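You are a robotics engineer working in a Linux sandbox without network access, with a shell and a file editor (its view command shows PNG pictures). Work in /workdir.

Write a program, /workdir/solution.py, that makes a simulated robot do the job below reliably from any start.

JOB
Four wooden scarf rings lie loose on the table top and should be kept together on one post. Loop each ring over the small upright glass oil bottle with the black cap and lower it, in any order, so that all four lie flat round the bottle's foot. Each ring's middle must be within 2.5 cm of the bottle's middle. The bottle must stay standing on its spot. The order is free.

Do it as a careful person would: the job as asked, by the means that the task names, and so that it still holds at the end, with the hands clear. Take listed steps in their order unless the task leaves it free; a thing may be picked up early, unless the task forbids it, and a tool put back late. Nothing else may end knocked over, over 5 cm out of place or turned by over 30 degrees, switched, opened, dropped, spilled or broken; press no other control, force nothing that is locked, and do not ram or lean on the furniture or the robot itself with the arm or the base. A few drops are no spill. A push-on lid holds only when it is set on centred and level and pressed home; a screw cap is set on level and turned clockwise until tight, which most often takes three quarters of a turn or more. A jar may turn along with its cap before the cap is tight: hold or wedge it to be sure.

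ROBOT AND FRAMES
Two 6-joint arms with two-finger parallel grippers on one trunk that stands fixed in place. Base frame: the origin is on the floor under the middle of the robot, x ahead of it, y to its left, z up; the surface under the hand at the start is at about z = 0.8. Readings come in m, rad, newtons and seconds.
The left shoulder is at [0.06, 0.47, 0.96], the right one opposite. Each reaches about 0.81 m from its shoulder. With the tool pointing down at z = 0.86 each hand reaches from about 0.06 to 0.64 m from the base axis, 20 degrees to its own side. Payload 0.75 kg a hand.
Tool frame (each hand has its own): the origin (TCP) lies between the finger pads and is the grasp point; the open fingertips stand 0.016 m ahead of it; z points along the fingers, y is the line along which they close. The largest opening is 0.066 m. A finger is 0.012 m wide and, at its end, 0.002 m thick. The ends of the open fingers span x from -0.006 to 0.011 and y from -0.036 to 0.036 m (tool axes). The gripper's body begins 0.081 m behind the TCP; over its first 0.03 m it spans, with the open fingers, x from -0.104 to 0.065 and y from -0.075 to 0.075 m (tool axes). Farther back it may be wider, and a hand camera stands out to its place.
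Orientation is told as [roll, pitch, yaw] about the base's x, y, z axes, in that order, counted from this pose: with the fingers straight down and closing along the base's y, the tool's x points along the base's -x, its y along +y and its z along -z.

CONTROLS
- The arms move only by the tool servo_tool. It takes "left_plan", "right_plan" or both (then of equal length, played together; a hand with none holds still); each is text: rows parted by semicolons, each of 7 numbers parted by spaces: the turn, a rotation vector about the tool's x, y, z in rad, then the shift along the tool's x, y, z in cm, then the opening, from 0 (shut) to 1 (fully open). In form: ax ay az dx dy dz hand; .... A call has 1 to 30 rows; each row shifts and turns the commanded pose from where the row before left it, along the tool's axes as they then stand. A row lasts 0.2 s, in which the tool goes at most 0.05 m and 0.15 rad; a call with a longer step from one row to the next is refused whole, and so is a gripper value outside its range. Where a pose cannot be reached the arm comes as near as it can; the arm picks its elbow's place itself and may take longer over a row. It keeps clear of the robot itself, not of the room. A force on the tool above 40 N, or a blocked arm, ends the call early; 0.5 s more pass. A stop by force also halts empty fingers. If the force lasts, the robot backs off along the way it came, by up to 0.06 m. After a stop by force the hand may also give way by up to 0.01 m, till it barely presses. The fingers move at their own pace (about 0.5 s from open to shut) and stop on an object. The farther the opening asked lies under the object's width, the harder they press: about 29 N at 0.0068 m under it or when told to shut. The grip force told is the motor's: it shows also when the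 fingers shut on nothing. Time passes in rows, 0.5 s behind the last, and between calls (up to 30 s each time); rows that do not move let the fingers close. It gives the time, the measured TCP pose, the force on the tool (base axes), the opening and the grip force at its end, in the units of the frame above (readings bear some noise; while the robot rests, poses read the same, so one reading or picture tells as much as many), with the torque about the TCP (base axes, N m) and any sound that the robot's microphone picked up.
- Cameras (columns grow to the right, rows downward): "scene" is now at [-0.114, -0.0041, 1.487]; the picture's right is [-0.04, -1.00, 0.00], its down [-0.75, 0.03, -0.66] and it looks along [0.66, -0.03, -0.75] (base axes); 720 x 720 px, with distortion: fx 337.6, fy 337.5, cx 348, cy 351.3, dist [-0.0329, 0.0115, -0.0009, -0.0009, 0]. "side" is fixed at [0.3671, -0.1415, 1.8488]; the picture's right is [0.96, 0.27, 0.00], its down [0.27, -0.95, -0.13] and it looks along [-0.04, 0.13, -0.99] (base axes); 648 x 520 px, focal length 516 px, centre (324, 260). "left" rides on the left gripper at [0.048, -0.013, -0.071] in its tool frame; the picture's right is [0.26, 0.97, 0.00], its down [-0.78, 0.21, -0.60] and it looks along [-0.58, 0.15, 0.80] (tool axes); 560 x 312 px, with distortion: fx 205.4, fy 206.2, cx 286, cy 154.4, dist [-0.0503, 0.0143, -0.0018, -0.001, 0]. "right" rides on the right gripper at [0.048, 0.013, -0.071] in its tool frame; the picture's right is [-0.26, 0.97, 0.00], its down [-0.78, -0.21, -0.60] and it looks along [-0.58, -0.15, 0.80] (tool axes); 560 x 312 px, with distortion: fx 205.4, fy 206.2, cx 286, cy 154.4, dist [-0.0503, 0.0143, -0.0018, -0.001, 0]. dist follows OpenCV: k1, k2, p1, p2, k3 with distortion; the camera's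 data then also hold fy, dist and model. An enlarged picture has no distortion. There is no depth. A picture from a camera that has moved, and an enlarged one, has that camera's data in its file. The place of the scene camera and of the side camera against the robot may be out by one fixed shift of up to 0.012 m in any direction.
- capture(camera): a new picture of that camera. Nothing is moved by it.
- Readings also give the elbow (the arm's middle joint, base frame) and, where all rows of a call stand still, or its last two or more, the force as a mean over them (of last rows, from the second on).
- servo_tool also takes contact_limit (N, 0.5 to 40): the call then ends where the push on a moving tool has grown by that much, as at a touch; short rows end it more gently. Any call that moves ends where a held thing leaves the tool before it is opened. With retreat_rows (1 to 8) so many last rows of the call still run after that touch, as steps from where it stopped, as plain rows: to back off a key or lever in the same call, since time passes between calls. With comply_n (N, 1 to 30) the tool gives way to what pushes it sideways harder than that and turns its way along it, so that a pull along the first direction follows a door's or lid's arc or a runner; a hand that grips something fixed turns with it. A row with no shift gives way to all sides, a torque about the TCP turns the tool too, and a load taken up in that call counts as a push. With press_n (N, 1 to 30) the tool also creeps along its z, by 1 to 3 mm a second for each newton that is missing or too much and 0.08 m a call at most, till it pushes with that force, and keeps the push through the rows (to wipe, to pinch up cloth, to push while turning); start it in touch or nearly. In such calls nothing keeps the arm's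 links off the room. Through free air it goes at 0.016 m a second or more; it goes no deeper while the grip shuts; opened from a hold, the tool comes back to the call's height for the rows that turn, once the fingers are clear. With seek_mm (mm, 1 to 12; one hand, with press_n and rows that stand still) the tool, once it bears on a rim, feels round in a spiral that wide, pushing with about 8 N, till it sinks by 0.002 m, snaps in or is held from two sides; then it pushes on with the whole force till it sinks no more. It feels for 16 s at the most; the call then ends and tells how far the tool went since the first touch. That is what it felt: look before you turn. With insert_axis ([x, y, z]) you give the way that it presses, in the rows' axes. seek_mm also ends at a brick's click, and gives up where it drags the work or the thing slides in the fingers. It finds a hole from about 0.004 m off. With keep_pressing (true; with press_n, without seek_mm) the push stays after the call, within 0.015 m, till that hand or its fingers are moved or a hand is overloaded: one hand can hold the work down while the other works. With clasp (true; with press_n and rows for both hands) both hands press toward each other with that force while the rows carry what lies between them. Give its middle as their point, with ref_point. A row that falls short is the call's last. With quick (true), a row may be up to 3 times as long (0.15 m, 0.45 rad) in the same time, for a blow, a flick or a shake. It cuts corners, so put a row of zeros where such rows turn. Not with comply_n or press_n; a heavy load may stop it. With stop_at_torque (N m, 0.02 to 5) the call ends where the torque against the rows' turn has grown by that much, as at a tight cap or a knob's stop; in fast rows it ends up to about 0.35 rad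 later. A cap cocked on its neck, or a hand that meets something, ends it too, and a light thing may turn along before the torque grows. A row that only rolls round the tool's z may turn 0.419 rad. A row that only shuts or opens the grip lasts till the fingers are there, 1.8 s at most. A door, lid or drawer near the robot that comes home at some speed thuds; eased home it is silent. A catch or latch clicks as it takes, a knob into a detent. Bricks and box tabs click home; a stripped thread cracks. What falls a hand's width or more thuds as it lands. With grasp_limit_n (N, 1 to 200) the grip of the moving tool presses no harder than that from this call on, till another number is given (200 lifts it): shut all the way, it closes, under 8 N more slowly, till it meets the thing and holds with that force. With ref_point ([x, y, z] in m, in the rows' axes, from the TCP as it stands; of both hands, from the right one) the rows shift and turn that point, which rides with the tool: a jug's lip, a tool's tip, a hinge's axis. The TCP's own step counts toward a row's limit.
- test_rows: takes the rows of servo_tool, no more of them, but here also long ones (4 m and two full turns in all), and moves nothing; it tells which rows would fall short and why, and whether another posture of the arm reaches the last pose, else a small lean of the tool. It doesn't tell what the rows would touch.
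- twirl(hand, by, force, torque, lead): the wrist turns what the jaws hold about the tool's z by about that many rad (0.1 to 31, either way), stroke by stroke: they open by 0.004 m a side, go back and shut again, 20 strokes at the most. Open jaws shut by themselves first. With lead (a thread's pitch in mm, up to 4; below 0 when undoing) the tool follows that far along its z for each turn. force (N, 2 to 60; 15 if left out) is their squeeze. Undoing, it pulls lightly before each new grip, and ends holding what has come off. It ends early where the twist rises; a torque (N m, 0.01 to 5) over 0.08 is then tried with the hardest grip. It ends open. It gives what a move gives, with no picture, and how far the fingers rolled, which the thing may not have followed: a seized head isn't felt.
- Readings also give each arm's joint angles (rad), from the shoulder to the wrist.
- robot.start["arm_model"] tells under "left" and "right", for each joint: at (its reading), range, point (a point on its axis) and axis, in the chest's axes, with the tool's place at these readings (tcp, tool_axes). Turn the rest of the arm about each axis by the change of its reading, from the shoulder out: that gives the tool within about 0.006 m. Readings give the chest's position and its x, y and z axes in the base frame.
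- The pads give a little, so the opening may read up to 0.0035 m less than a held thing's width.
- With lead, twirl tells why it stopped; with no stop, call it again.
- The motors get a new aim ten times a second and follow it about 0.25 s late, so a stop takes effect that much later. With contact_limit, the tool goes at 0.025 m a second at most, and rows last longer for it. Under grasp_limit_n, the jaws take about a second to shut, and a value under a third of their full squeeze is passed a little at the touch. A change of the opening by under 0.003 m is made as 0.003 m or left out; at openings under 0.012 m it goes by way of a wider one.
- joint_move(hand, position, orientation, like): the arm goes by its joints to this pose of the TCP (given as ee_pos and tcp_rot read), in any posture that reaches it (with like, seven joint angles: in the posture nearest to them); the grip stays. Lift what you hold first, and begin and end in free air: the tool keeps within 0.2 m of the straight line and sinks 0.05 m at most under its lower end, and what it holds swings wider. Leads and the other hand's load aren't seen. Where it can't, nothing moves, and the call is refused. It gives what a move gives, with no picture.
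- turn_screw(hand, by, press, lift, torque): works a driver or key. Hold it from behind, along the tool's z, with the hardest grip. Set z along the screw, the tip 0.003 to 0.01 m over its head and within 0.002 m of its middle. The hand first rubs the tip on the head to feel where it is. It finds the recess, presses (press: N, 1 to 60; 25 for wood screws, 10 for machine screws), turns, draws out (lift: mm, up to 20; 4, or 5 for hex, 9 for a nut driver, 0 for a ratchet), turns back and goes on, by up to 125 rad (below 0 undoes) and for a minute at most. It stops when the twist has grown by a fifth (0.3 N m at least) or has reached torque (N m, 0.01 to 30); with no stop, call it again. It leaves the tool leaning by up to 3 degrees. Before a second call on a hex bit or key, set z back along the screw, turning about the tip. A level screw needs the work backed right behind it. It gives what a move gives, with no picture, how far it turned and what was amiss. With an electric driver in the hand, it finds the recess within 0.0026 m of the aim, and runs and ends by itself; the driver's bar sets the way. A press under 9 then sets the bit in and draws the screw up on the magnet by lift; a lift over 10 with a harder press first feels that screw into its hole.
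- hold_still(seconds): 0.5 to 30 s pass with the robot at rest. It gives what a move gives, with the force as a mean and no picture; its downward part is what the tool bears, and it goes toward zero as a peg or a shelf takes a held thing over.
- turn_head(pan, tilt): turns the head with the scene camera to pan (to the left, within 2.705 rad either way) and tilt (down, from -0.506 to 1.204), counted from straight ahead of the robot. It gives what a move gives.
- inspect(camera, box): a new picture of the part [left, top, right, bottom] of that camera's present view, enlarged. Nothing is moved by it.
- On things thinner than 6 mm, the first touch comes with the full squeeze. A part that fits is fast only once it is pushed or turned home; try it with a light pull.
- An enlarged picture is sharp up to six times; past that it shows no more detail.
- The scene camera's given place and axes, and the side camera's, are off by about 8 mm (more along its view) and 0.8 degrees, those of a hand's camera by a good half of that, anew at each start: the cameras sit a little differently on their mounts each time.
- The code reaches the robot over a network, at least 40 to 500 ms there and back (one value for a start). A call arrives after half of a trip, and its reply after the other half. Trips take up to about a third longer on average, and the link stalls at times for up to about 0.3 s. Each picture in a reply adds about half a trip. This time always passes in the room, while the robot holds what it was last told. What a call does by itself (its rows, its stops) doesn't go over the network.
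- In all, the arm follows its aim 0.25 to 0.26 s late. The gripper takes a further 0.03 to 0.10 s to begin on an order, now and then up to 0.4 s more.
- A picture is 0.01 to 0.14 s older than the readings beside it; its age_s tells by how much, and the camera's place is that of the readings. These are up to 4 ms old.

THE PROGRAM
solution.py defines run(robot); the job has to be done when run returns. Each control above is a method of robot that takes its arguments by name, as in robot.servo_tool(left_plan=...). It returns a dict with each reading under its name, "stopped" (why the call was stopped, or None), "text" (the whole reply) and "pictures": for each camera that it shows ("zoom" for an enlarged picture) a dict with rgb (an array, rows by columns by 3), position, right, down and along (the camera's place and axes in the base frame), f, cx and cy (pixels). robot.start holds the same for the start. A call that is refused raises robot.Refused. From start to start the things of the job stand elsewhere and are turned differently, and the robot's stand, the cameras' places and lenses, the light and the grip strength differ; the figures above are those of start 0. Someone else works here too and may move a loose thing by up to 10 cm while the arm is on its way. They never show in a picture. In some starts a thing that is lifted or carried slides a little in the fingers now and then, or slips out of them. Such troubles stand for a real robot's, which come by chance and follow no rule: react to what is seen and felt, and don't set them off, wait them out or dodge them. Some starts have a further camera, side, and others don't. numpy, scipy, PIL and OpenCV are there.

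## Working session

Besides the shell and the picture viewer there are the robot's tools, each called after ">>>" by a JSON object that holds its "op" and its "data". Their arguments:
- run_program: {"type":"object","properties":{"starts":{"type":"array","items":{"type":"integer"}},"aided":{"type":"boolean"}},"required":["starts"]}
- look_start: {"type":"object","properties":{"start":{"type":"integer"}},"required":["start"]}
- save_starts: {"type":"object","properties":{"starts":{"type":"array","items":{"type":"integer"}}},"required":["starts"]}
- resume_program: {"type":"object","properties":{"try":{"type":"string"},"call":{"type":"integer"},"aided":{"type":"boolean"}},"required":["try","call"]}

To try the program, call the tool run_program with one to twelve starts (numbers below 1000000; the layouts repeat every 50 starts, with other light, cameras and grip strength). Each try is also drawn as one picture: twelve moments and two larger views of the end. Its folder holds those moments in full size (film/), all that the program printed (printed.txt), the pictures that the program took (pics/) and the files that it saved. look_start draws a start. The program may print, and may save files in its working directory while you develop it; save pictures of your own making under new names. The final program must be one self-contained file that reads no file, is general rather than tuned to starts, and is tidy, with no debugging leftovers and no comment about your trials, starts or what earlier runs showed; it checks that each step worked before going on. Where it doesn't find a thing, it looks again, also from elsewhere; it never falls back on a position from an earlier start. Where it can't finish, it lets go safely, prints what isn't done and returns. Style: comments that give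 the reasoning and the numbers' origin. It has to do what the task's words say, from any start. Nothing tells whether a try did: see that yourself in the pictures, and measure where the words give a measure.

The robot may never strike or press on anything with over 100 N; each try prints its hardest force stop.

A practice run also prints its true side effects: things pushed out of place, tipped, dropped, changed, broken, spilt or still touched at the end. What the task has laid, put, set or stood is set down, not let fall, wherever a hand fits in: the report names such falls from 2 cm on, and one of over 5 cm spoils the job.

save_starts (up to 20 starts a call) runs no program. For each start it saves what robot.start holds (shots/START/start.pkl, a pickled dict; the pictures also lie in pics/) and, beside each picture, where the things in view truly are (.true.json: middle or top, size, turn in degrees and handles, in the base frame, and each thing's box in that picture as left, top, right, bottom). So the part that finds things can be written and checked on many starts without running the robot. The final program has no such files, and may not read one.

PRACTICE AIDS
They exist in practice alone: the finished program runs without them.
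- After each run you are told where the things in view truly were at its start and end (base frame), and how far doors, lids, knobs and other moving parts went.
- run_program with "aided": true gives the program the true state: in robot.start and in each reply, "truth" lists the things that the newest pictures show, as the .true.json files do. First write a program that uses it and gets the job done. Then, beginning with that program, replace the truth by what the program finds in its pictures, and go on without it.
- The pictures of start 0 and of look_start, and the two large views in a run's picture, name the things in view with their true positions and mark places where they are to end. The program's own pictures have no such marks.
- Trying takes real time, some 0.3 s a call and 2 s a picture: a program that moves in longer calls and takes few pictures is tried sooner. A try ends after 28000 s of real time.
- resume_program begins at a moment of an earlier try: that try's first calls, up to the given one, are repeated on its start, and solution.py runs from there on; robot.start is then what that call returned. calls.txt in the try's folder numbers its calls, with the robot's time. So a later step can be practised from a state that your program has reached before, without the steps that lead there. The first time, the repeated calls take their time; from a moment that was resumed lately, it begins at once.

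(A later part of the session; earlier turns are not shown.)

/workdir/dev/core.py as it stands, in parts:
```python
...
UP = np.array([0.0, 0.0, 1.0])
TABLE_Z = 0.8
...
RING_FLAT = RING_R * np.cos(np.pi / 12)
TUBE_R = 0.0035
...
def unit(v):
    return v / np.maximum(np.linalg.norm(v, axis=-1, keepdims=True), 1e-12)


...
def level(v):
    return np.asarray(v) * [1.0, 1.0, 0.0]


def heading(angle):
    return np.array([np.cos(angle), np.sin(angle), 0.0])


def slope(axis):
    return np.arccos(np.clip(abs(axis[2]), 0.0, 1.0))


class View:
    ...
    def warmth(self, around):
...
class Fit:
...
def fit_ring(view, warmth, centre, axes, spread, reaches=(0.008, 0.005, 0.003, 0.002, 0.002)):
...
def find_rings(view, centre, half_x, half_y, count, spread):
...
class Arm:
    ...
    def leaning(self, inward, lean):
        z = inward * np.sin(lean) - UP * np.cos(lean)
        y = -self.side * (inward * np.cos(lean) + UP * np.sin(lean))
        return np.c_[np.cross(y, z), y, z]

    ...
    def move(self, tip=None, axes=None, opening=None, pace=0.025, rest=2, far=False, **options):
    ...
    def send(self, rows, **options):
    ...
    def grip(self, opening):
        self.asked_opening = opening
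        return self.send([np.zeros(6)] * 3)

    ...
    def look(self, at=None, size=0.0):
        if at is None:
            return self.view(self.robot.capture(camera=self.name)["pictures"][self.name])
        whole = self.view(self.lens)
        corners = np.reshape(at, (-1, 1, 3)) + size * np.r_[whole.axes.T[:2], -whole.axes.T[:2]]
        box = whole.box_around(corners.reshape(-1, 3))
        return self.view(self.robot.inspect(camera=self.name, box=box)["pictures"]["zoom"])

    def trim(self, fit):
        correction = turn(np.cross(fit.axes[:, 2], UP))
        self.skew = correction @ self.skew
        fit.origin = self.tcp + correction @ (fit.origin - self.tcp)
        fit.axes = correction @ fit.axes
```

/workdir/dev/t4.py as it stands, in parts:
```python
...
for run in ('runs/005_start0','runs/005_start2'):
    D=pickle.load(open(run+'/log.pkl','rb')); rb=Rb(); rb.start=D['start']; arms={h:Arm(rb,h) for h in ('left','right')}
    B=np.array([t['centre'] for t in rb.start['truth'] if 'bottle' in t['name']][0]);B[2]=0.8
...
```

View /workdir/start0/pics/000_scene.png

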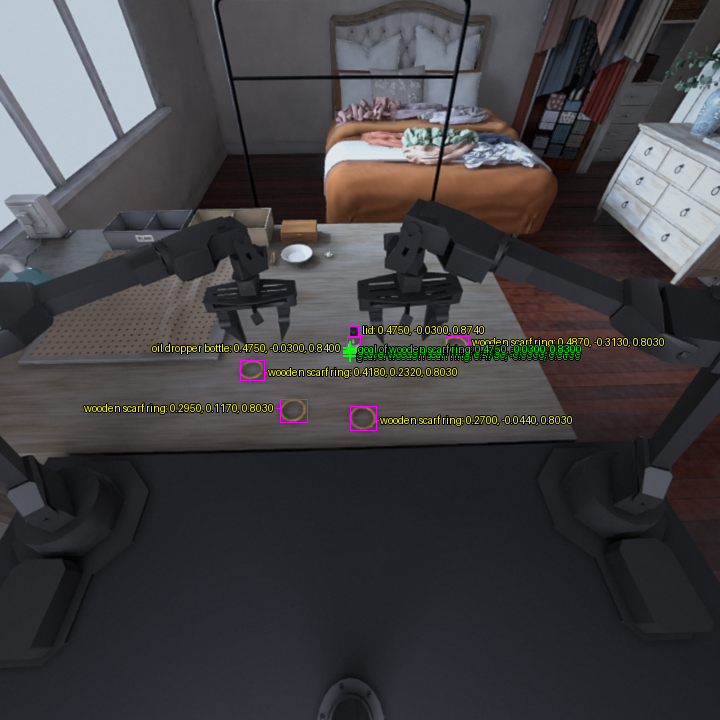

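View /workdir/dev/m1.png

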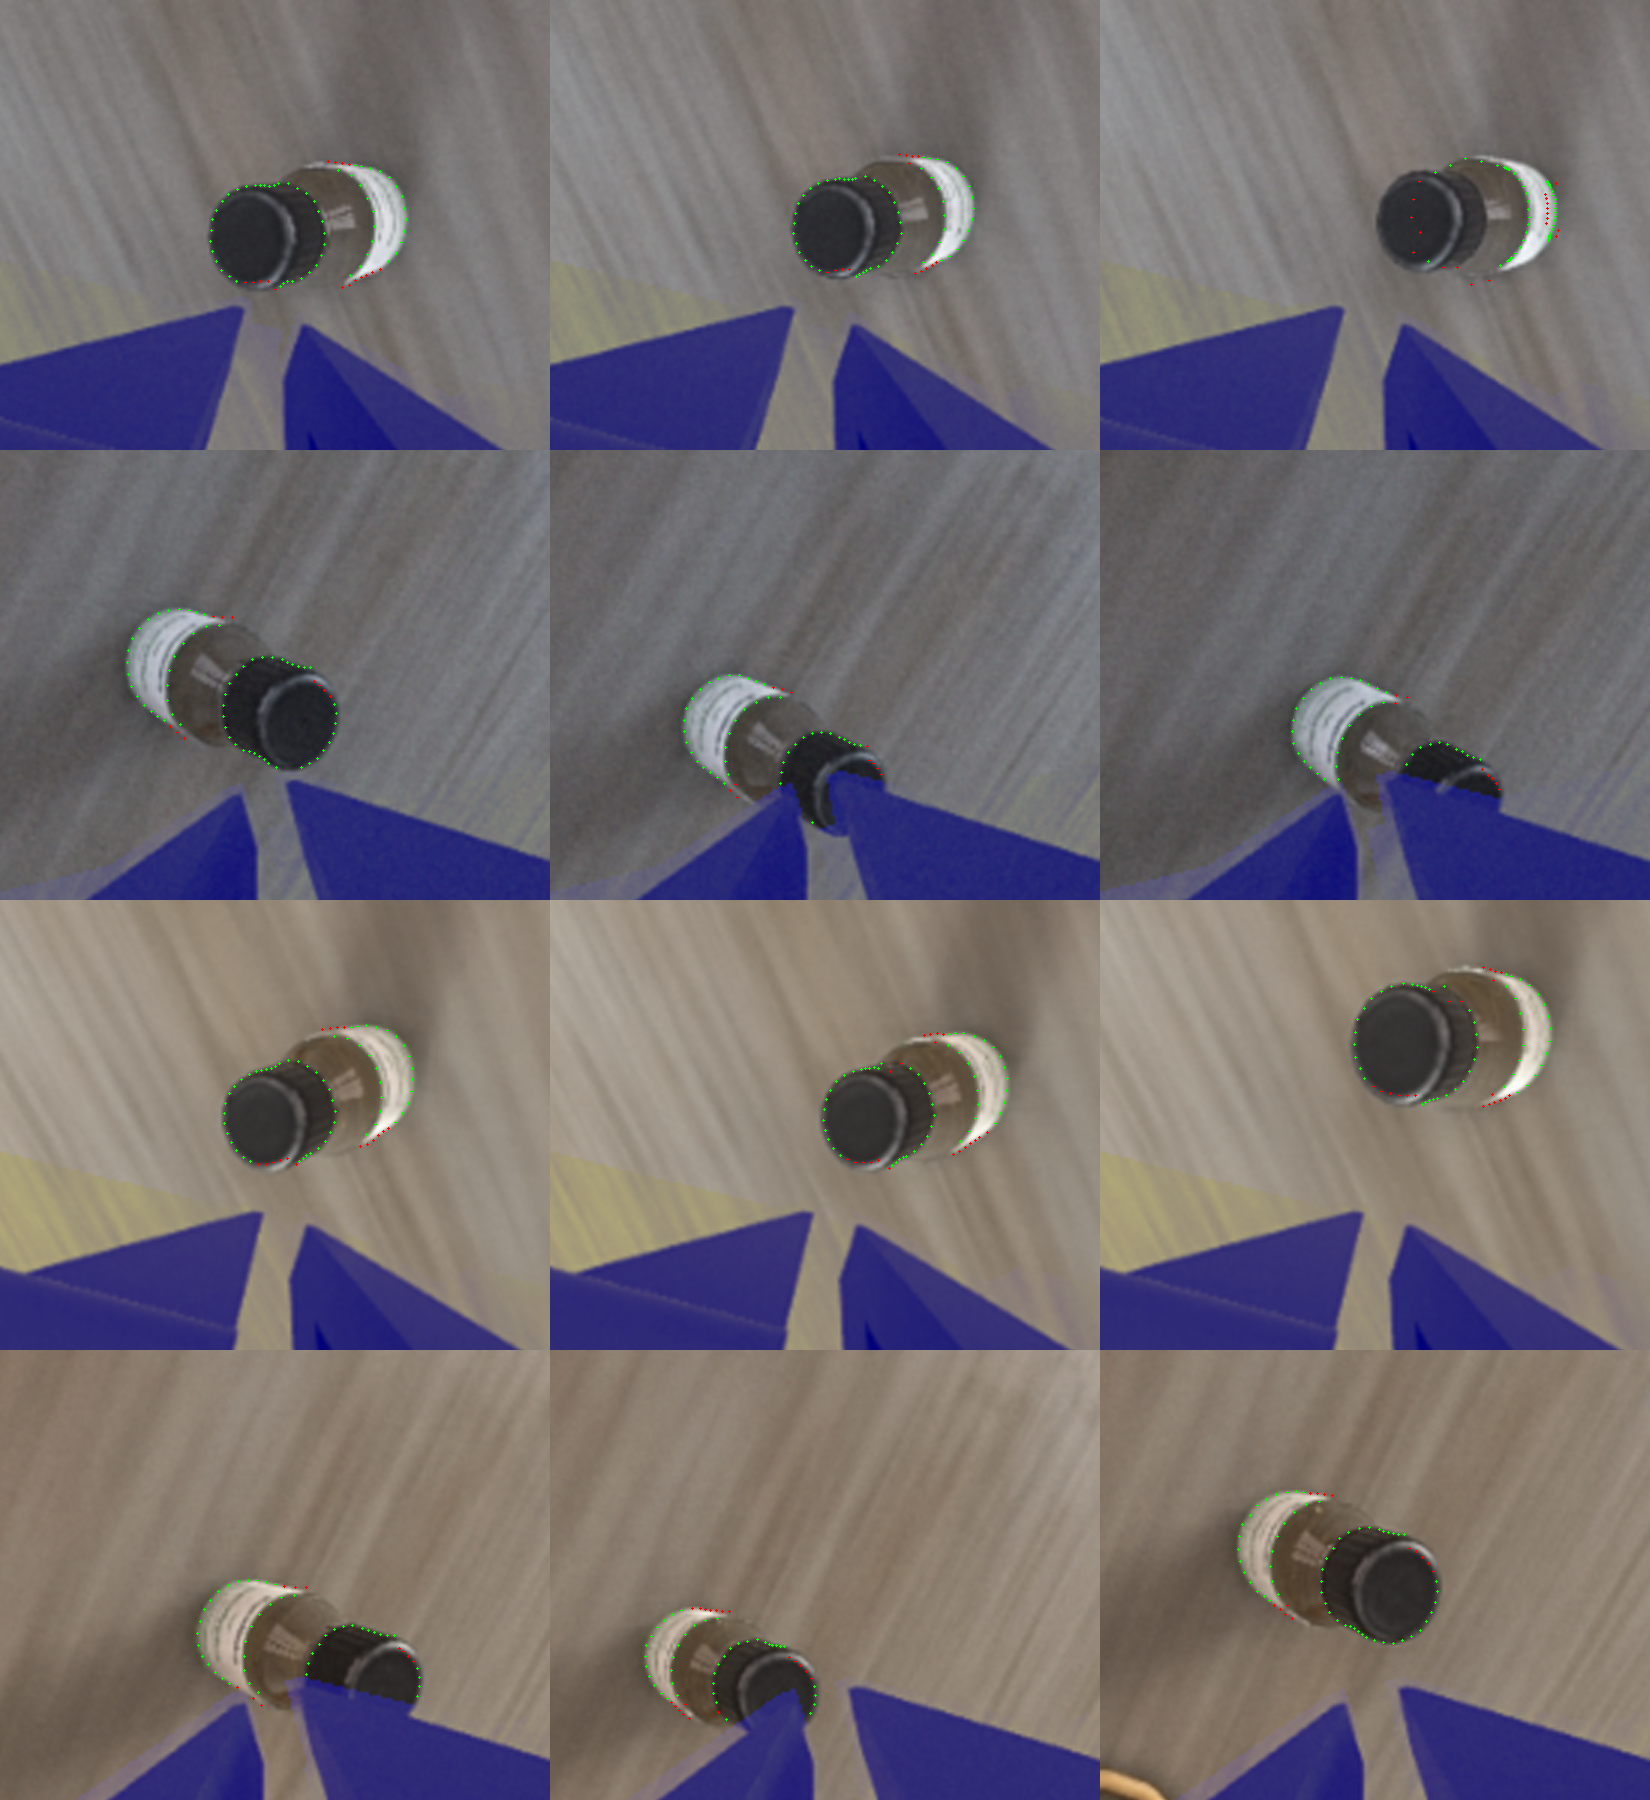

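```bash
cd /workdir && cat shots/0/pics/000_scene.true.json | head -120; ls runs/005_start0 runs/005_start0/pics | head -80
```

```text
{"time_s": 0.0, "things": [{"name": "wooden scarf ring", "centre": [0.418, 0.232, 0.803], "size": [0.066, 0.066, 0.01], "yaw": -87.0, "tilt": 0, "foot_top_z": [0.799, 0.808], "box": [240, 360, 264, 380]}, {"name": "sorting table", "top": [0.805, 0.375, 0.8], "size": [1.73, 0.67], "yaw": -90.0}, {"name": "wooden scarf ring", "centre": [0.487, -0.313, 0.803], "size": [0.066, 0.066, 0.01], "yaw": 115.0, "tilt": 0, "foot_top_z": [0.799, 0.808], "box": [445, 336, 468, 354]}, {"name": "wooden scarf ring", "centre": [0.27, -0.044, 0.803], "size": [0.066, 0.066, 0.01], "yaw": 6.0, "tilt": 0, "foot_top_z": [0.799, 0.808], "box": [350, 406, 376, 430]}, {"name": "wooden scarf ring", "centre": [0.295, 0.117, 0.803], "size": [0.066, 0.066, 0.01], "yaw": -43.0, "tilt": 0, "foot_top_z": [0.799, 0.808], "box": [280, 399, 307, 422]}, {"name": "lid", "centre": [0.475, -0.03, 0.874], "size": [0.024, 0.024, 0.018], "yaw": -90.0, "tilt": 0, "foot_top_z": [0.865, 0.883], "box": [349, 326, 358, 337]}, {"name": "oil dropper bottle", "centre": [0.475, -0.03, 0.84], "size": [0.032, 0.032, 0.08], "yaw": -90.0, "tilt": 0, "foot_top_z": [0.8, 0.88], "box": [347, 336, 360, 355]}]}runs/005_start0:
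calls.txt
film
film.png
log.pkl
pics
printed.txt
solution.py

runs/005_start0/pics:
000_left.json
000_left.png
000_right.json
000_right.png
000_scene.json
000_scene.png
000_side.json
000_side.png
001_left.json
001_left.png
003_right.json
003_right.png
009_left.json
009_left.png
011_left.json
011_left.png
017_left.json
017_left.png
023_left.json
023_left.png
029_left.json
029_left.png
033_left.json
033_left.png
035_left.json
035_left.png
037_left.json
037_left.png
038_zoom.json
038_zoom.png
044_left.json
044_left.png
047_left.json
047_left.png
049_left.json
049_left.png
051_left.json
051_left.png
052_zoom.json
052_zoom.png
060_right.json
060_right.png
062_right.json
062_right.png
068_right.json
068_right.png
074_right.json
074_right.png
080_right.json
080_right.png
084_right.json
084_right.png
086_right.json
086_right.png
088_right.json
088_right.png
089_zoom.json
089_zoom.png
094_right.json
094_right.png
097_right.json
097_right.png
099_right.json
099_right.png
101_right.json
101_right.png
102_zoom.json
102_zoom.png
```

```bash
cd /workdir && cat > dev/exp1.py <<'EOF'


def flat_towards(ring, direction):
    flats = np.array([ring.axes @ heading(np.pi / 12 + k * np.pi / 6) for k in range(12)])
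    return flats[(flats @ direction).argmax()]


def run(robot):
    T = robot.start['truth']
    rings = [np.array(t['centre']) for t in T if 'ring' in t['name']]
    arms = {h: Arm(robot, h) for h in ('left', 'right')}
    for a in arms.values():
        P = np.array([0.38, 0.47 * a.side, 1.03])
        a.move(P, a.leaning(unit(level(P - a.shoulder)), 0.35), opening=0.02, far=True, pace=0.04)
    for c, deg in zip(rings, (10, 15, 20, 25)):
        a = arms['left' if c[1] > 0 else 'right']
        lean = np.radians(deg)
        c = np.r_[c[:2], TABLE_Z + TUBE_R]
        inward = unit(level(c - a.shoulder))
        print('== ring', c, 'lean', deg, a.name)
        a.move(c - inward * RING_FLAT + 0.13 * UP, a.leaning(inward, lean), opening=0.018, far=True, pace=0.04)
        a.move(c - inward * RING_FLAT + 0.07 * UP, a.leaning(inward, lean))
        ring = max(find_rings(a.look(), c, 40, 40, 2, [.02] * 3 + [.08, .08, .2]), key=Fit.merit)
        for h in (0.025, 0.008, None):
            print('  fit', ring.origin.round(4), np.degrees(slope(ring.axes[:, 2])).round(1), round(ring.match, 2), round(ring.seen, 2))
            a.trim(ring)
            inward = -unit(level(flat_towards(ring, -inward)))
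            axes = a.leaning(inward, lean)
            tube = ring.origin - inward * RING_FLAT
            if h is None:
                break
            a.move(tube - axes[:, 2] * h, axes, pace=0.015)
            v = a.look()
            ring = fit_ring(v, v.warmth(ring.origin), ring.origin, ring.axes, [.01] * 3 + [.04, .04, .2])
        a.move(tube + axes[:, 2] * 0.002, axes, pace=0.004)
        print('  tube in tool', ((tube - a.tip) @ a.axes * 1000).round(1))
        a.asked_opening = 0.0
        a.send([np.r_[0, 0, 0, -0.2 * a.axes[2]]] + [np.zeros(6)] * 4)
        print('  shut', a.opening, a.reply[a.name + '_grasp_force'], a.reply[a.name + '_wrist_force'], 'tube in tool', ((tube - a.tip) @ a.axes * 1000).round(1))
        rel = ((ring.origin - a.tip) @ a.axes, a.axes.T @ ring.axes)
        low = a.tip
        for up in (0.0, 0.05):
            if up:
                a.move(a.tip + up * UP, pace=0.015)
            v = a.look()
            f = fit_ring(v, v.warmth(ring.origin), a.tip + a.axes @ rel[0], a.axes @ rel[1], [.01] * 3 + [.2, .2, .2])
            t = f.origin + RING_FLAT * flat_towards(f, -inward)
            print('  held', a.opening, 'tube in tool', ((t - a.tip) @ a.axes * 1000).round(1), 'normal', np.degrees(f.axes[:, 2] @ np.c_[inward, np.cross(UP, inward)]).round(1), round(f.match, 2), round(f.seen, 2))
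        a.look(a.tip, 0.015)
        a.move(a.tip + 0.05 * UP + 0.05 * inward, pace=0.04)
        a.move(low + 0.03 * UP, pace=0.04)
        v = a.look()
        f = fit_ring(v, v.warmth(ring.origin), a.tip + a.axes @ rel[0], a.axes @ rel[1], [.01] * 3 + [.2, .2, .2])
        t = f.origin + RING_FLAT * flat_towards(f, -inward)
        print('  held', a.opening, 'tube in tool', ((t - a.tip) @ a.axes * 1000).round(1), 'normal', np.degrees(f.axes[:, 2] @ np.c_[inward, np.cross(UP, inward)]).round(1), round(f.match, 2), round(f.seen, 2))
        a.move(low + 0.002 * UP, pace=0.008)
        a.grip(0.014)
        a.move(a.tip - a.axes[:, 2] * 0.06)
        a.move(a.tip + 0.08 * UP)
        P = np.array([0.38, 0.47 * a.side, 1.03])
        a.move(P, a.leaning(unit(level(P - a.shoulder)), 0.35), opening=0.02, far=True, pace=0.04)
EOF
cat dev/core.py dev/exp1.py dev/rec.py > solution.py
```

```text
(no output)
```

>>> {"op": "run_program", "data": {"starts": [0], "aided": true}}

```text
start 0: the program ran to its end; ended at 128 s after 86 calls; force stops 0; side effects: none; picture: runs/007_start0/film.png
truly, at the start (base frame, m): wooden scarf ring middle [0.418, 0.232, 0.803], turned -87.0 degrees; sorting table top [0.805, 0.375, 0.8], turned -90.0 degrees; wooden scarf ring middle [0.487, -0.313, 0.803], turned 115.0 degrees; wooden scarf ring middle [0.27, -0.044, 0.803], turned 6.0 degrees; wooden scarf ring middle [0.295, 0.117, 0.803], turned -43.0 degrees; lid middle [0.475, -0.03, 0.874], turned -90.0 degrees; oil dropper bottle middle [0.475, -0.03, 0.84], turned -90.0 degrees
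truly, at the end (base frame, m): wooden scarf ring middle [0.415, 0.235, 0.803], turned -90.0 degrees; sorting table top [0.805, 0.375, 0.8], turned -90.0 degrees; wooden scarf ring middle [0.489, -0.314, 0.803], turned 111.0 degrees; wooden scarf ring middle [0.271, -0.042, 0.803], turned 3.0 degrees; wooden scarf ring middle [0.296, 0.113, 0.803], turned -47.0 degrees; square scarf middle [0.717, 0.59, 0.814], its own corners [[0.471, 0.833, 0.814], [0.477, 0.352, 0.814], [0.962, 0.344, 0.815], [0.965, 0.838, 0.814]], 97% lying open; pressing mat middle [0.717, 0.59, 0.806], turned -90.0 degrees
truly, parts that move: right table drawer slides from 0 (shut) to 300 (open) mm: 0 at the start, 0 to 0 on the way, 0 at the end
ht to [ 0.2617 -0.0942  0.9409] err [-3.3 -2.8 -5.5] [-0.9  0.8 -0.2] q [0.99 0.08 1.89 0.22 0.88 1.12] F [0.0, -0.7, -10.5] w 0.0139 
     97.3 right to [ 0.38 -0.47  1.03] err [-0.8  1.9 -0.5] [1.4 0.4 0.3] q [-0.06 -0.34  2.01  0.08  1.18  1.5 ] F [-10.6, 1.5, -8.6] w 0.0199 
== ring [0.295  0.117  0.8035] lean 25 left
    101.0 left to [0.2801 0.1394 0.9335] err [ 5.   3.6 -1.5] [ 0.8 -0.4  0.7] q [ 0.98 -0.06  2.1  -0.08  0.69  1.62] F [-6.2, 11.1, -2.2] w 0.0198 
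    102.8 left to [0.2801 0.1394 0.8735] err [ 0.4 -0.7 -2.5] [ 0.2 -0.1 -0.2] q [ 0.99  0.06  2.2  -0.09  0.47  1.64] F [1.3, -2.2, 6.4] w 0.0198 
  fit [0.2918 0.1141 0.8032] 1.2 1.0 0.96
    104.8 left to [0.2729 0.1474 0.8256] err [-0.1  0.2 -1.8] [0.4 0.1 0.3] q [ 0.98  0.15  2.29 -0.01  0.27  1.46] F [3.4, -2.3, 6.6] w 0.0198 
  fit [0.288  0.1128 0.8029] 0.2 1.0 0.67
    106.7 left to [0.2744 0.1397 0.8101] err [-0.5  0.6 -1.9] [ 0.3  0.2 -0.3] q [0.98 0.21 2.27 0.03 0.23 1.4 ] F [-5.3, 9.2, 4.8] w 0.0198 
  fit [0.2884 0.1128 0.803 ] 0.2 1.0 0.6
    108.5 left to [0.2765 0.1359 0.8013] err [-0.8 -0.7  2.8] [-0.2 -0.  -0.3] q [0.98 0.23 2.26 0.03 0.21 1.41] F [-9.3, 16.3, 15.7] w 0.0176 
  tube in tool [-1.   1.4  0.4]
  shut 0.0058 28.9 [-5.4, 11.8, 11.7] tube in tool [-1.3  4.1 -2.5]
  held 0.0058 tube in tool [-1.3  0.4 -1.4] normal [-1.7 -0.5] 1.0 0.48
    112.3 left to [0.2772 0.1318 0.8526] err [-2.9  2.6 -5.2] [0.4 0.4 0.1] q [0.99 0.11 2.23 0.01 0.37 1.45] F [0.9, 2.6, -11.0] w 0.0058 
  held 0.0058 tube in tool [-1.3  0.5 -0.8] normal [-1.2 -0. ] 1.0 0.48
    114.6 left to [0.2971 0.0899 0.8975] err [-0.8 -0.5 -0.2] [ 0.1 -0.1 -0.4] q [ 1.01  0.14  1.97 -0.01  0.59  1.47] F [-5.6, 13.5, -1.7] w 0.0058 
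    116.6 left to [0.2772 0.1318 0.8326] err [-1.1 -1.  -1. ] [-0.1  0.5 -0.2] q [0.98 0.17 2.22 0.04 0.33 1.4 ] F [0.3, -3.5, 6.0] w 0.0058 
  held 0.0058 tube in tool [-1.2  0.5 -0.8] normal [-1.   0.2] 1.0 0.48
    118.6 left to [0.2772 0.1318 0.8046] err [ 0.7  0.5 -0.6] [0.2 0.  0.4] q [0.98 0.24 2.24 0.05 0.24 1.39] F [1.8, -3.6, 6.5] w 0.0058 
    121.9 left to [0.2675 0.1554 0.8583] err [-2.   0.7 -1.5] [-0.1  0.2 -0.4] q [0.97 0.03 2.29 0.04 0.4  1.39] F [7.3, -11.2, -6.5] w 0.0138 
    123.7 left to [0.2655 0.156  0.9368] err [-1.   1.2 -2.4] [0.3 0.3 0.1] q [ 0.97 -0.13  2.17  0.02  0.69  1.41] F [1.2, 1.2, -10.0] w 0.0138 
    127.7 left to [0.38 0.47 1.03] err [ 0.2  0.5 -2.1] [-1.1  0.3 -0.1] q [-0.02 -0.39  2.07 -0.    1.08  1.55] F [-10.1, -1.0, -7.6] w 0.0198
```

```bash
cd /workdir && cat runs/007_start0/printed.txt | cut -c1-170; cat > dev/views.py <<'EOF'
import pickle,sys,cv2,numpy as np
L=pickle.load(open(sys.argv[1]+'/log.pkl','rb'))['log']
P=[l for l in L if l['kind']=='view']
sel=eval(sys.argv[2]) if len(sys.argv)>2 else range(len(P))
ims=[]
for i in sel:
    if i>=len(P): break
    l=P[i]; im=l['pic']['rgb'][...,::-1].copy()
    if im.shape[:2]!=(312,560):
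        o=np.zeros((312,560,3),np.uint8); s=min(312/im.shape[0],560/im.shape[1]); r=cv2.resize(im,None,fx=s,fy=s,interpolation=cv2.INTER_AREA); o[:r.shape[0],:r.shape[1]]=r; im=o
    cv2.putText(im,f"{i} {l['h']} {l['clock']}",(5,20),0,0.6,(0,255,255),2); ims.append(im)
while len(ims)%3: ims.append(ims[0]*0)
cv2.imwrite('dev/m1.png',np.vstack([np.hstack(ims[k:k+3]) for k in range(0,len(ims),3)]))
print(len(P))
EOF
python3 dev/views.py runs/007_start0 "[2,3,5,9,10,12,16,17,19,23,24,26]"
```

```text
      4.9 left to [0.38 0.47 1.03] err [-1.8  0.5 -2.6] [-1.   0.3 -0.3] q [-0.04 -0.37  2.04  0.04  1.12  1.52] F [11.6, -1.4, 5.8] w 0.0201 
      9.8 right to [ 0.38 -0.47  1.03] err [ 0.1 -0.1 -2. ] [0.9 0.3 0.3] q [-0.03 -0.36  2.04  0.03  1.12  1.53] F [1.7, 0.6, 8.0] w 0.0196 
== ring [0.418  0.232  0.8035] lean 10 left
     12.6 left to [0.3956 0.2469 0.9335] err [ 1.5  2.7 -6.2] [0.6 0.7 0.9] q [ 0.57  0.1   1.85 -0.    1.03  1.57] F [-11.2, 8.4, -2.9] w 0.017 
     14.4 left to [0.3956 0.2469 0.8735] err [ 0.  -0.3 -5.8] [ 0.6  0.6 -0.2] q [ 0.58  0.2   1.95 -0.    0.84  1.56] F [2.5, -1.8, 6.1] w 0.017 
  fit [0.4175 0.2321 0.8033] 1.9 1.0 0.83
     16.5 left to [0.3945 0.2527 0.8281] err [-3.2  0.5 -7.5] [ 0.5  0.7 -0.4] q [0.56 0.28 2.02 0.02 0.69 1.3 ] F [1.9, -2.4, 5.9] w 0.017 
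  fit [0.4145 0.2285 0.8033] 0.2 1.0 0.54
     18.1 left to [0.3951 0.2491 0.8112] err [-3.5  2.4 -7.3] [ 0.7  0.9 -0. ] q [0.57 0.32 2.02 0.01 0.64 1.3 ] F [-1.7, 1.7, 4.6] w 0.017 
  fit [0.4136 0.2291 0.8032] 0.2 1.0 0.44
     19.9 left to [0.3955 0.2484 0.8012] err [-3.7  2.6  0.1] [ 0.5  0.6 -0.2] q [0.57 0.32 2.03 0.01 0.63 1.31] F [-2.0, 2.2, 25.6] w 0.0185 
  tube in tool [-1.  -4.3 -1.2]
  shut 0.0058 29.3 [-5.0, 3.4, 19.2] tube in tool [-0.1 -2.1 -2.5]
  held 0.0058 tube in tool [-1.6  0.6 -3.7] normal [-2.5  0.4] 1.0 0.44
     23.8 left to [0.394  0.2498 0.8503] err [-3.8  0.5 -9.6] [ 0.3  1.2 -0.2] q [0.57 0.24 1.99 0.02 0.76 1.3 ] F [-1.5, 1.5, -9.2] w 0.0058 
  held 0.0058 tube in tool [-1.4  0.7 -4.2] normal [-1.2  0.6] 1.0 0.44
     26.0 left to [0.4243 0.2138 0.8907] err [ 0.1  1.6 -1.3] [ 0.2 -0.   0.2] q [0.6  0.29 1.73 0.   0.98 1.34] F [-13.1, 10.6, -1.8] w 0.0058 
     27.8 left to [0.394  0.2498 0.8303] err [ 2.  -1.9  1. ] [ 0.2 -0.2  0.5] q [0.57 0.27 1.98 0.   0.74 1.32] F [11.9, -10.5, -4.0] w 0.0058 
  held 0.0058 tube in tool [-1.5  0.7 -4. ] normal [-1.1  0.3] 1.0 0.44
     30.1 left to [0.394  0.2498 0.8023] err [-0.1  1.   0.7] [-0.   0.2 -0.1] q [0.57 0.33 2.01 0.01 0.65 1.31] F [2.5, -3.1, 5.8] w 0.0058 
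     33.1 left to [0.3878 0.2572 0.8615] err [-1.4  3.2 -0.2] [ 0.2  0.3 -0. ] q [0.55 0.17 2.   0.01 0.82 1.3 ] F [-1.8, -0.4, -9.2] w 0.0138 
     35.0 left to [0.3864 0.2605 0.9413] err [-0.3  0.8  0.7] [-0.  -0.1 -0.2] q [0.55 0.05 1.87 0.01 1.07 1.3 ] F [-0.5, -0.3, -9.6] w 0.0138 
     38.2 left to [0.38 0.47 1.03] err [0.  0.7 3.1] [-0.7 -0.4  0.2] q [-0.01 -0.39  2.05 -0.01  1.1   1.57] F [1.5, -1.4, -8.4] w 0.0198 
== ring [ 0.487  -0.313   0.8035] lean 15 right
     40.4 right to [ 0.4618 -0.3223  0.9335] err [ 0.  -1.1 -6. ] [-0.1  0.7 -0.7] q [0.34 0.13 1.83 0.   0.93 1.57] F [-13.6, -5.7, -1.2] w 0.0196 
     42.3 right to [ 0.4618 -0.3223  0.8735] err [-0.3 -1.  -3.5] [-0.2  0.6  0. ] q [0.34 0.21 1.93 0.01 0.75 1.55] F [3.8, 0.7, 7.2] w 0.0196 
  fit [ 0.486  -0.3128  0.8052] 2.2 0.99 0.92
     44.5 right to [ 0.4594 -0.335   0.829 ] err [-0.1 -1.1 -2.8] [-0.3  0.2 -0.3] q [0.25 0.29 1.99 0.21 0.63 1.06] F [3.7, 1.7, 6.7] w 0.0196 
  fit [ 0.4886 -0.3171  0.8058] 0.2 0.96 0.62
     46.1 right to [ 0.465  -0.3337  0.8137] err [-1.8 -0.9 -5.7] [-0.1  0.5  0.2] q [0.25 0.35 1.98 0.23 0.59 1.03] F [-14.0, -3.6, 3.8] w 0.0196 
  fit [ 0.4883 -0.3172  0.806 ] 0.3 0.88 0.56
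     48.0 right to [ 0.4668 -0.3323  0.8042] err [-1.8 -1.4  0.7] [-0.1  0.2  0.1] q [0.25 0.36 1.98 0.23 0.58 1.04] F [-20.2, -7.2, 14.9] w 0.0179 
  tube in tool [ 0.1  2.  -0.7]
  shut 0.006 28.7 [-13.1, -4.8, 12.6] tube in tool [ 0.8 -1.5 -3. ]
  held 0.006 tube in tool [ 0.8 -0.4 -3.6] normal [ 0.3 -0.1] 1.0 0.46
     51.8 right to [ 0.4687 -0.332   0.8537] err [-2.5 -1.1 -6.9] [-0.3  0.8 -0.2] q [0.25 0.27 1.93 0.2  0.71 1.09] F [-2.2, -0.9, -11.0] w 0.006 
  held 0.006 tube in tool [ 1.  -0.4 -4.2] normal [1.4 0.3] 1.0 0.46
     54.0 right to [ 0.5072 -0.3044  0.8967] err [-0.3 -0.8  1.2] [0.  0.3 0.2] q [0.29 0.32 1.66 0.15 0.93 1.18] F [-17.6, -6.2, -2.2] w 0.006 
     56.2 right to [ 0.4687 -0.332   0.8337] err [1.7 2.6 1.2] [-0.2 -0.1 -0.2] q [0.26 0.31 1.92 0.19 0.69 1.09] F [6.5, 2.8, 5.0] w 0.006 
  held 0.006 tube in tool [ 1.1 -0.4 -4.3] normal [1.9 0. ] 1.0 0.46
     58.2 right to [ 0.4687 -0.332   0.8057] err [ 0.7 -0.1  1.1] [ 0.1 -0.2  0.2] q [0.25 0.37 1.95 0.23 0.6  1.05] F [4.3, 1.6, 6.9] w 0.0059 
     61.7 right to [ 0.4565 -0.3409  0.8641] err [-0.5 -1.  -1.5] [0.3 0.1 0.1] q [0.23 0.21 1.96 0.2  0.75 1.07] F [0.6, 1.3, -9.9] w 0.0139 
     63.5 right to [ 0.4561 -0.3419  0.9426] err [ 0.9 -1.9 -2.6] [ 0.   0.1 -0.3] q [0.23 0.1  1.83 0.16 0.99 1.13] F [-0.6, 0.0, -10.3] w 0.0139 
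     66.2 right to [ 0.38 -0.47  1.03] err [-2.5  2.3  3.4] [ 0.5 -0.6  0. ] q [-0.04 -0.37  2.03  0.06  1.14  1.52] F [13.9, 0.5, 5.0] w 0.0199 
== ring [ 0.27   -0.044   0.8035] lean 20 right
     70.2 right to [ 0.2581 -0.0681  0.9335] err [-1.1 -7.7 -7.8] [-1.6 -0.8 -0.4] q [1.09 0.11 1.88 0.01 0.79 1.55] F [-6.5, -13.3, -0.6] w 0.0169 
     72.0 right to [ 0.2581 -0.0681  0.8735] err [1.2 5.7 3.8] [ 0.5 -0.5  0.7] q [1.09 0.21 1.93 0.07 0.61 1.49] F [1.1, 3.5, 7.2] w 0.0169 
  fit [ 0.2701 -0.0495  0.8066] 1.4 0.99 0.88
     74.3 right to [ 0.2643 -0.0836  0.8305] err [ 0.6 -0.4 -2.6] [-0.2  0.4 -0.2] q [0.99 0.3  2.   0.34 0.54 0.96] F [2.6, 3.7, 6.5] w 0.0169 
  fit [ 0.2752 -0.0483  0.8075] 0.2 1.0 0.6
     75.9 right to [ 0.2683 -0.0771  0.815 ] err [ 0.7 -2.1 -3.5] [-0.4  0.2  0. ] q [0.99 0.35 1.99 0.34 0.5  0.96] F [-6.0, -12.1, 3.4] w 0.0169 
  fit [ 0.2749 -0.0478  0.8075] 0.2 1.0 0.56
     77.7 right to [ 0.2689 -0.0733  0.8055] err [ 1.2 -1.1  2.4] [-0.2  0.1 -0.1] q [1.   0.37 1.98 0.35 0.49 0.95] F [-9.9, -19.7, 13.0] w 0.0175 
  tube in tool [ 1.4 -0.1  0.5]
  shut 0.0059 29.2 [-3.5, -9.7, 10.8] tube in tool [ 0.9 -2.2 -1.6]
  held 0.0059 tube in tool [ 0.8 -0.4 -1.2] normal [-0.4  0.1] 1.0 0.5
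     81.6 right to [ 0.2702 -0.0717  0.8566] err [-3.1 -2.8 -8.5] [-0.6  0.6  0.2] q [1.   0.28 1.95 0.28 0.61 1.04] F [-0.7, -1.2, -12.0] w 0.0059 
  held 0.0059 tube in tool [ 0.8 -0.4 -0.9] normal [ 0.3 -0.5] 1.0 0.5
     83.8 right to [ 0.2788 -0.0258  0.8981] err [ 2.5 -0.3  2. ] [ 0.3 -0.2  0. ] q [1.04 0.32 1.67 0.21 0.81 1.16] F [-9.3, -16.4, -3.0] w 0.0059 
     85.8 right to [ 0.2702 -0.0717  0.8366] err [ 0.4  2.  -1.1] [-0.5  0.1 -0.1] q [1.   0.32 1.93 0.29 0.58 1.03] F [3.2, 6.0, 4.5] w 0.0059 
  held 0.0059 tube in tool [ 0.8 -0.4 -0.1] normal [ 0.  -0.3] 1.0 0.5
     87.8 right to [ 0.2702 -0.0717  0.8086] err [-1.8  0.2 -0.9] [ 0.3  0.1 -0. ] q [1.   0.37 1.97 0.34 0.5  0.97] F [2.0, 3.5, 6.6] w 0.0059 
     91.1 right to [ 0.2638 -0.0917  0.8638] err [-2.1 -2.5 -2.9] [-0.2  0.1  0.2] q [0.99 0.2  2.01 0.29 0.63 1.02] F [8.3, 12.6, -7.1] w 0.0139 
     92.9 right to [ 0.2617 -0.0942  0.9409] err [-3.3 -2.8 -5.5] [-0.9  0.8 -0.2] q [0.99 0.08 1.89 0.22 0.88 1.12] F [0.0, -0.7, -10.5] w 0.0139 
     97.3 right to [ 0.38 -0.47  1.03] err [-0.8  1.9 -0.5] [1.4 0.4 0.3] q [-0.06 -0.34  2.01  0.08  1.18  1.5 ] F [-10.6, 1.5, -8.6] w 0.0199 
== ring [0.295  0.117  0.8035] lean 25 left
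    101.0 left to [0.2801 0.1394 0.9335] err [ 5.   3.6 -1.5] [ 0.8 -0.4  0.7] q [ 0.98 -0.06  2.1  -0.08  0.69  1.62] F [-6.2, 11.1, -2.2] w 0.0198 
    102.8 left to [0.2801 0.1394 0.8735] err [ 0.4 -0.7 -2.5] [ 0.2 -0.1 -0.2] q [ 0.99  0.06  2.2  -0.09  0.47  1.64] F [1.3, -2.2, 6.4] w 0.0198 
  fit [0.2918 0.1141 0.8032] 1.2 1.0 0.96
    104.8 left to [0.2729 0.1474 0.8256] err [-0.1  0.2 -1.8] [0.4 0.1 0.3] q [ 0.98  0.15  2.29 -0.01  0.27  1.46] F [3.4, -2.3, 6.6] w 0.0198 
  fit [0.288  0.1128 0.8029] 0.2 1.0 0.67
    106.7 left to [0.2744 0.1397 0.8101] err [-0.5  0.6 -1.9] [ 0.3  0.2 -0.3] q [0.98 0.21 2.27 0.03 0.23 1.4 ] F [-5.3, 9.2, 4.8] w 0.0198 
  fit [0.2884 0.1128 0.803 ] 0.2 1.0 0.6
    108.5 left to [0.2765 0.1359 0.8013] err [-0.8 -0.7  2.8] [-0.2 -0.  -0.3] q [0.98 0.23 2.26 0.03 0.21 1.41] F [-9.3, 16.3, 15.7] w 0.0176 
  tube in tool [-1.   1.4  0.4]
  shut 0.0058 28.9 [-5.4, 11.8, 11.7] tube in tool [-1.3  4.1 -2.5]
  held 0.0058 tube in tool [-1.3  0.4 -1.4] normal [-1.7 -0.5] 1.0 0.48
    112.3 left to [0.2772 0.1318 0.8526] err [-2.9  2.6 -5.2] [0.4 0.4 0.1] q [0.99 0.11 2.23 0.01 0.37 1.45] F [0.9, 2.6, -11.0] w 0.0058 
  held 0.0058 tube in tool [-1.3  0.5 -0.8] normal [-1.2 -0. ] 1.0 0.48
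    114.6 left to [0.2971 0.0899 0.8975] err [-0.8 -0.5 -0.2] [ 0.1 -0.1 -0.4] q [ 1.01  0.14  1.97 -0.01  0.59  1.47] F [-5.6, 13.5, -1.7] w 0.0058 
    116.6 left to [0.2772 0.1318 0.8326] err [-1.1 -1.  -1. ] [-0.1  0.5 -0.2] q [0.98 0.17 2.22 0.04 0.33 1.4 ] F [0.3, -3.5, 6.0] w 0.0058 
  held 0.0058 tube in tool [-1.2  0.5 -0.8] normal [-1.   0.2] 1.0 0.48
    118.6 left to [0.2772 0.1318 0.8046] err [ 0.7  0.5 -0.6] [0.2 0.  0.4] q [0.98 0.24 2.24 0.05 0.24 1.39] F [1.8, -3.6, 6.5] w 0.0058 
    121.9 left to [0.2675 0.1554 0.8583] err [-2.   0.7 -1.5] [-0.1  0.2 -0.4] q [0.97 0.03 2.29 0.04 0.4  1.39] F [7.3, -11.2, -6.5] w 0.0138 
    123.7 left to [0.2655 0.156  0.9368] err [-1.   1.2 -2.4] [0.3 0.3 0.1] q [ 0.97 -0.13  2.17  0.02  0.69  1.41] F [1.2, 1.2, -10.0] w 0.0138 
    127.7 left to [0.38 0.47 1.03] err [ 0.2  0.5 -2.1] [-1.1  0.3 -0.1] q [-0.02 -0.39  2.07 -0.    1.08  1.55] F [-10.1, -1.0, -7.6] w 0.0198 
28
```

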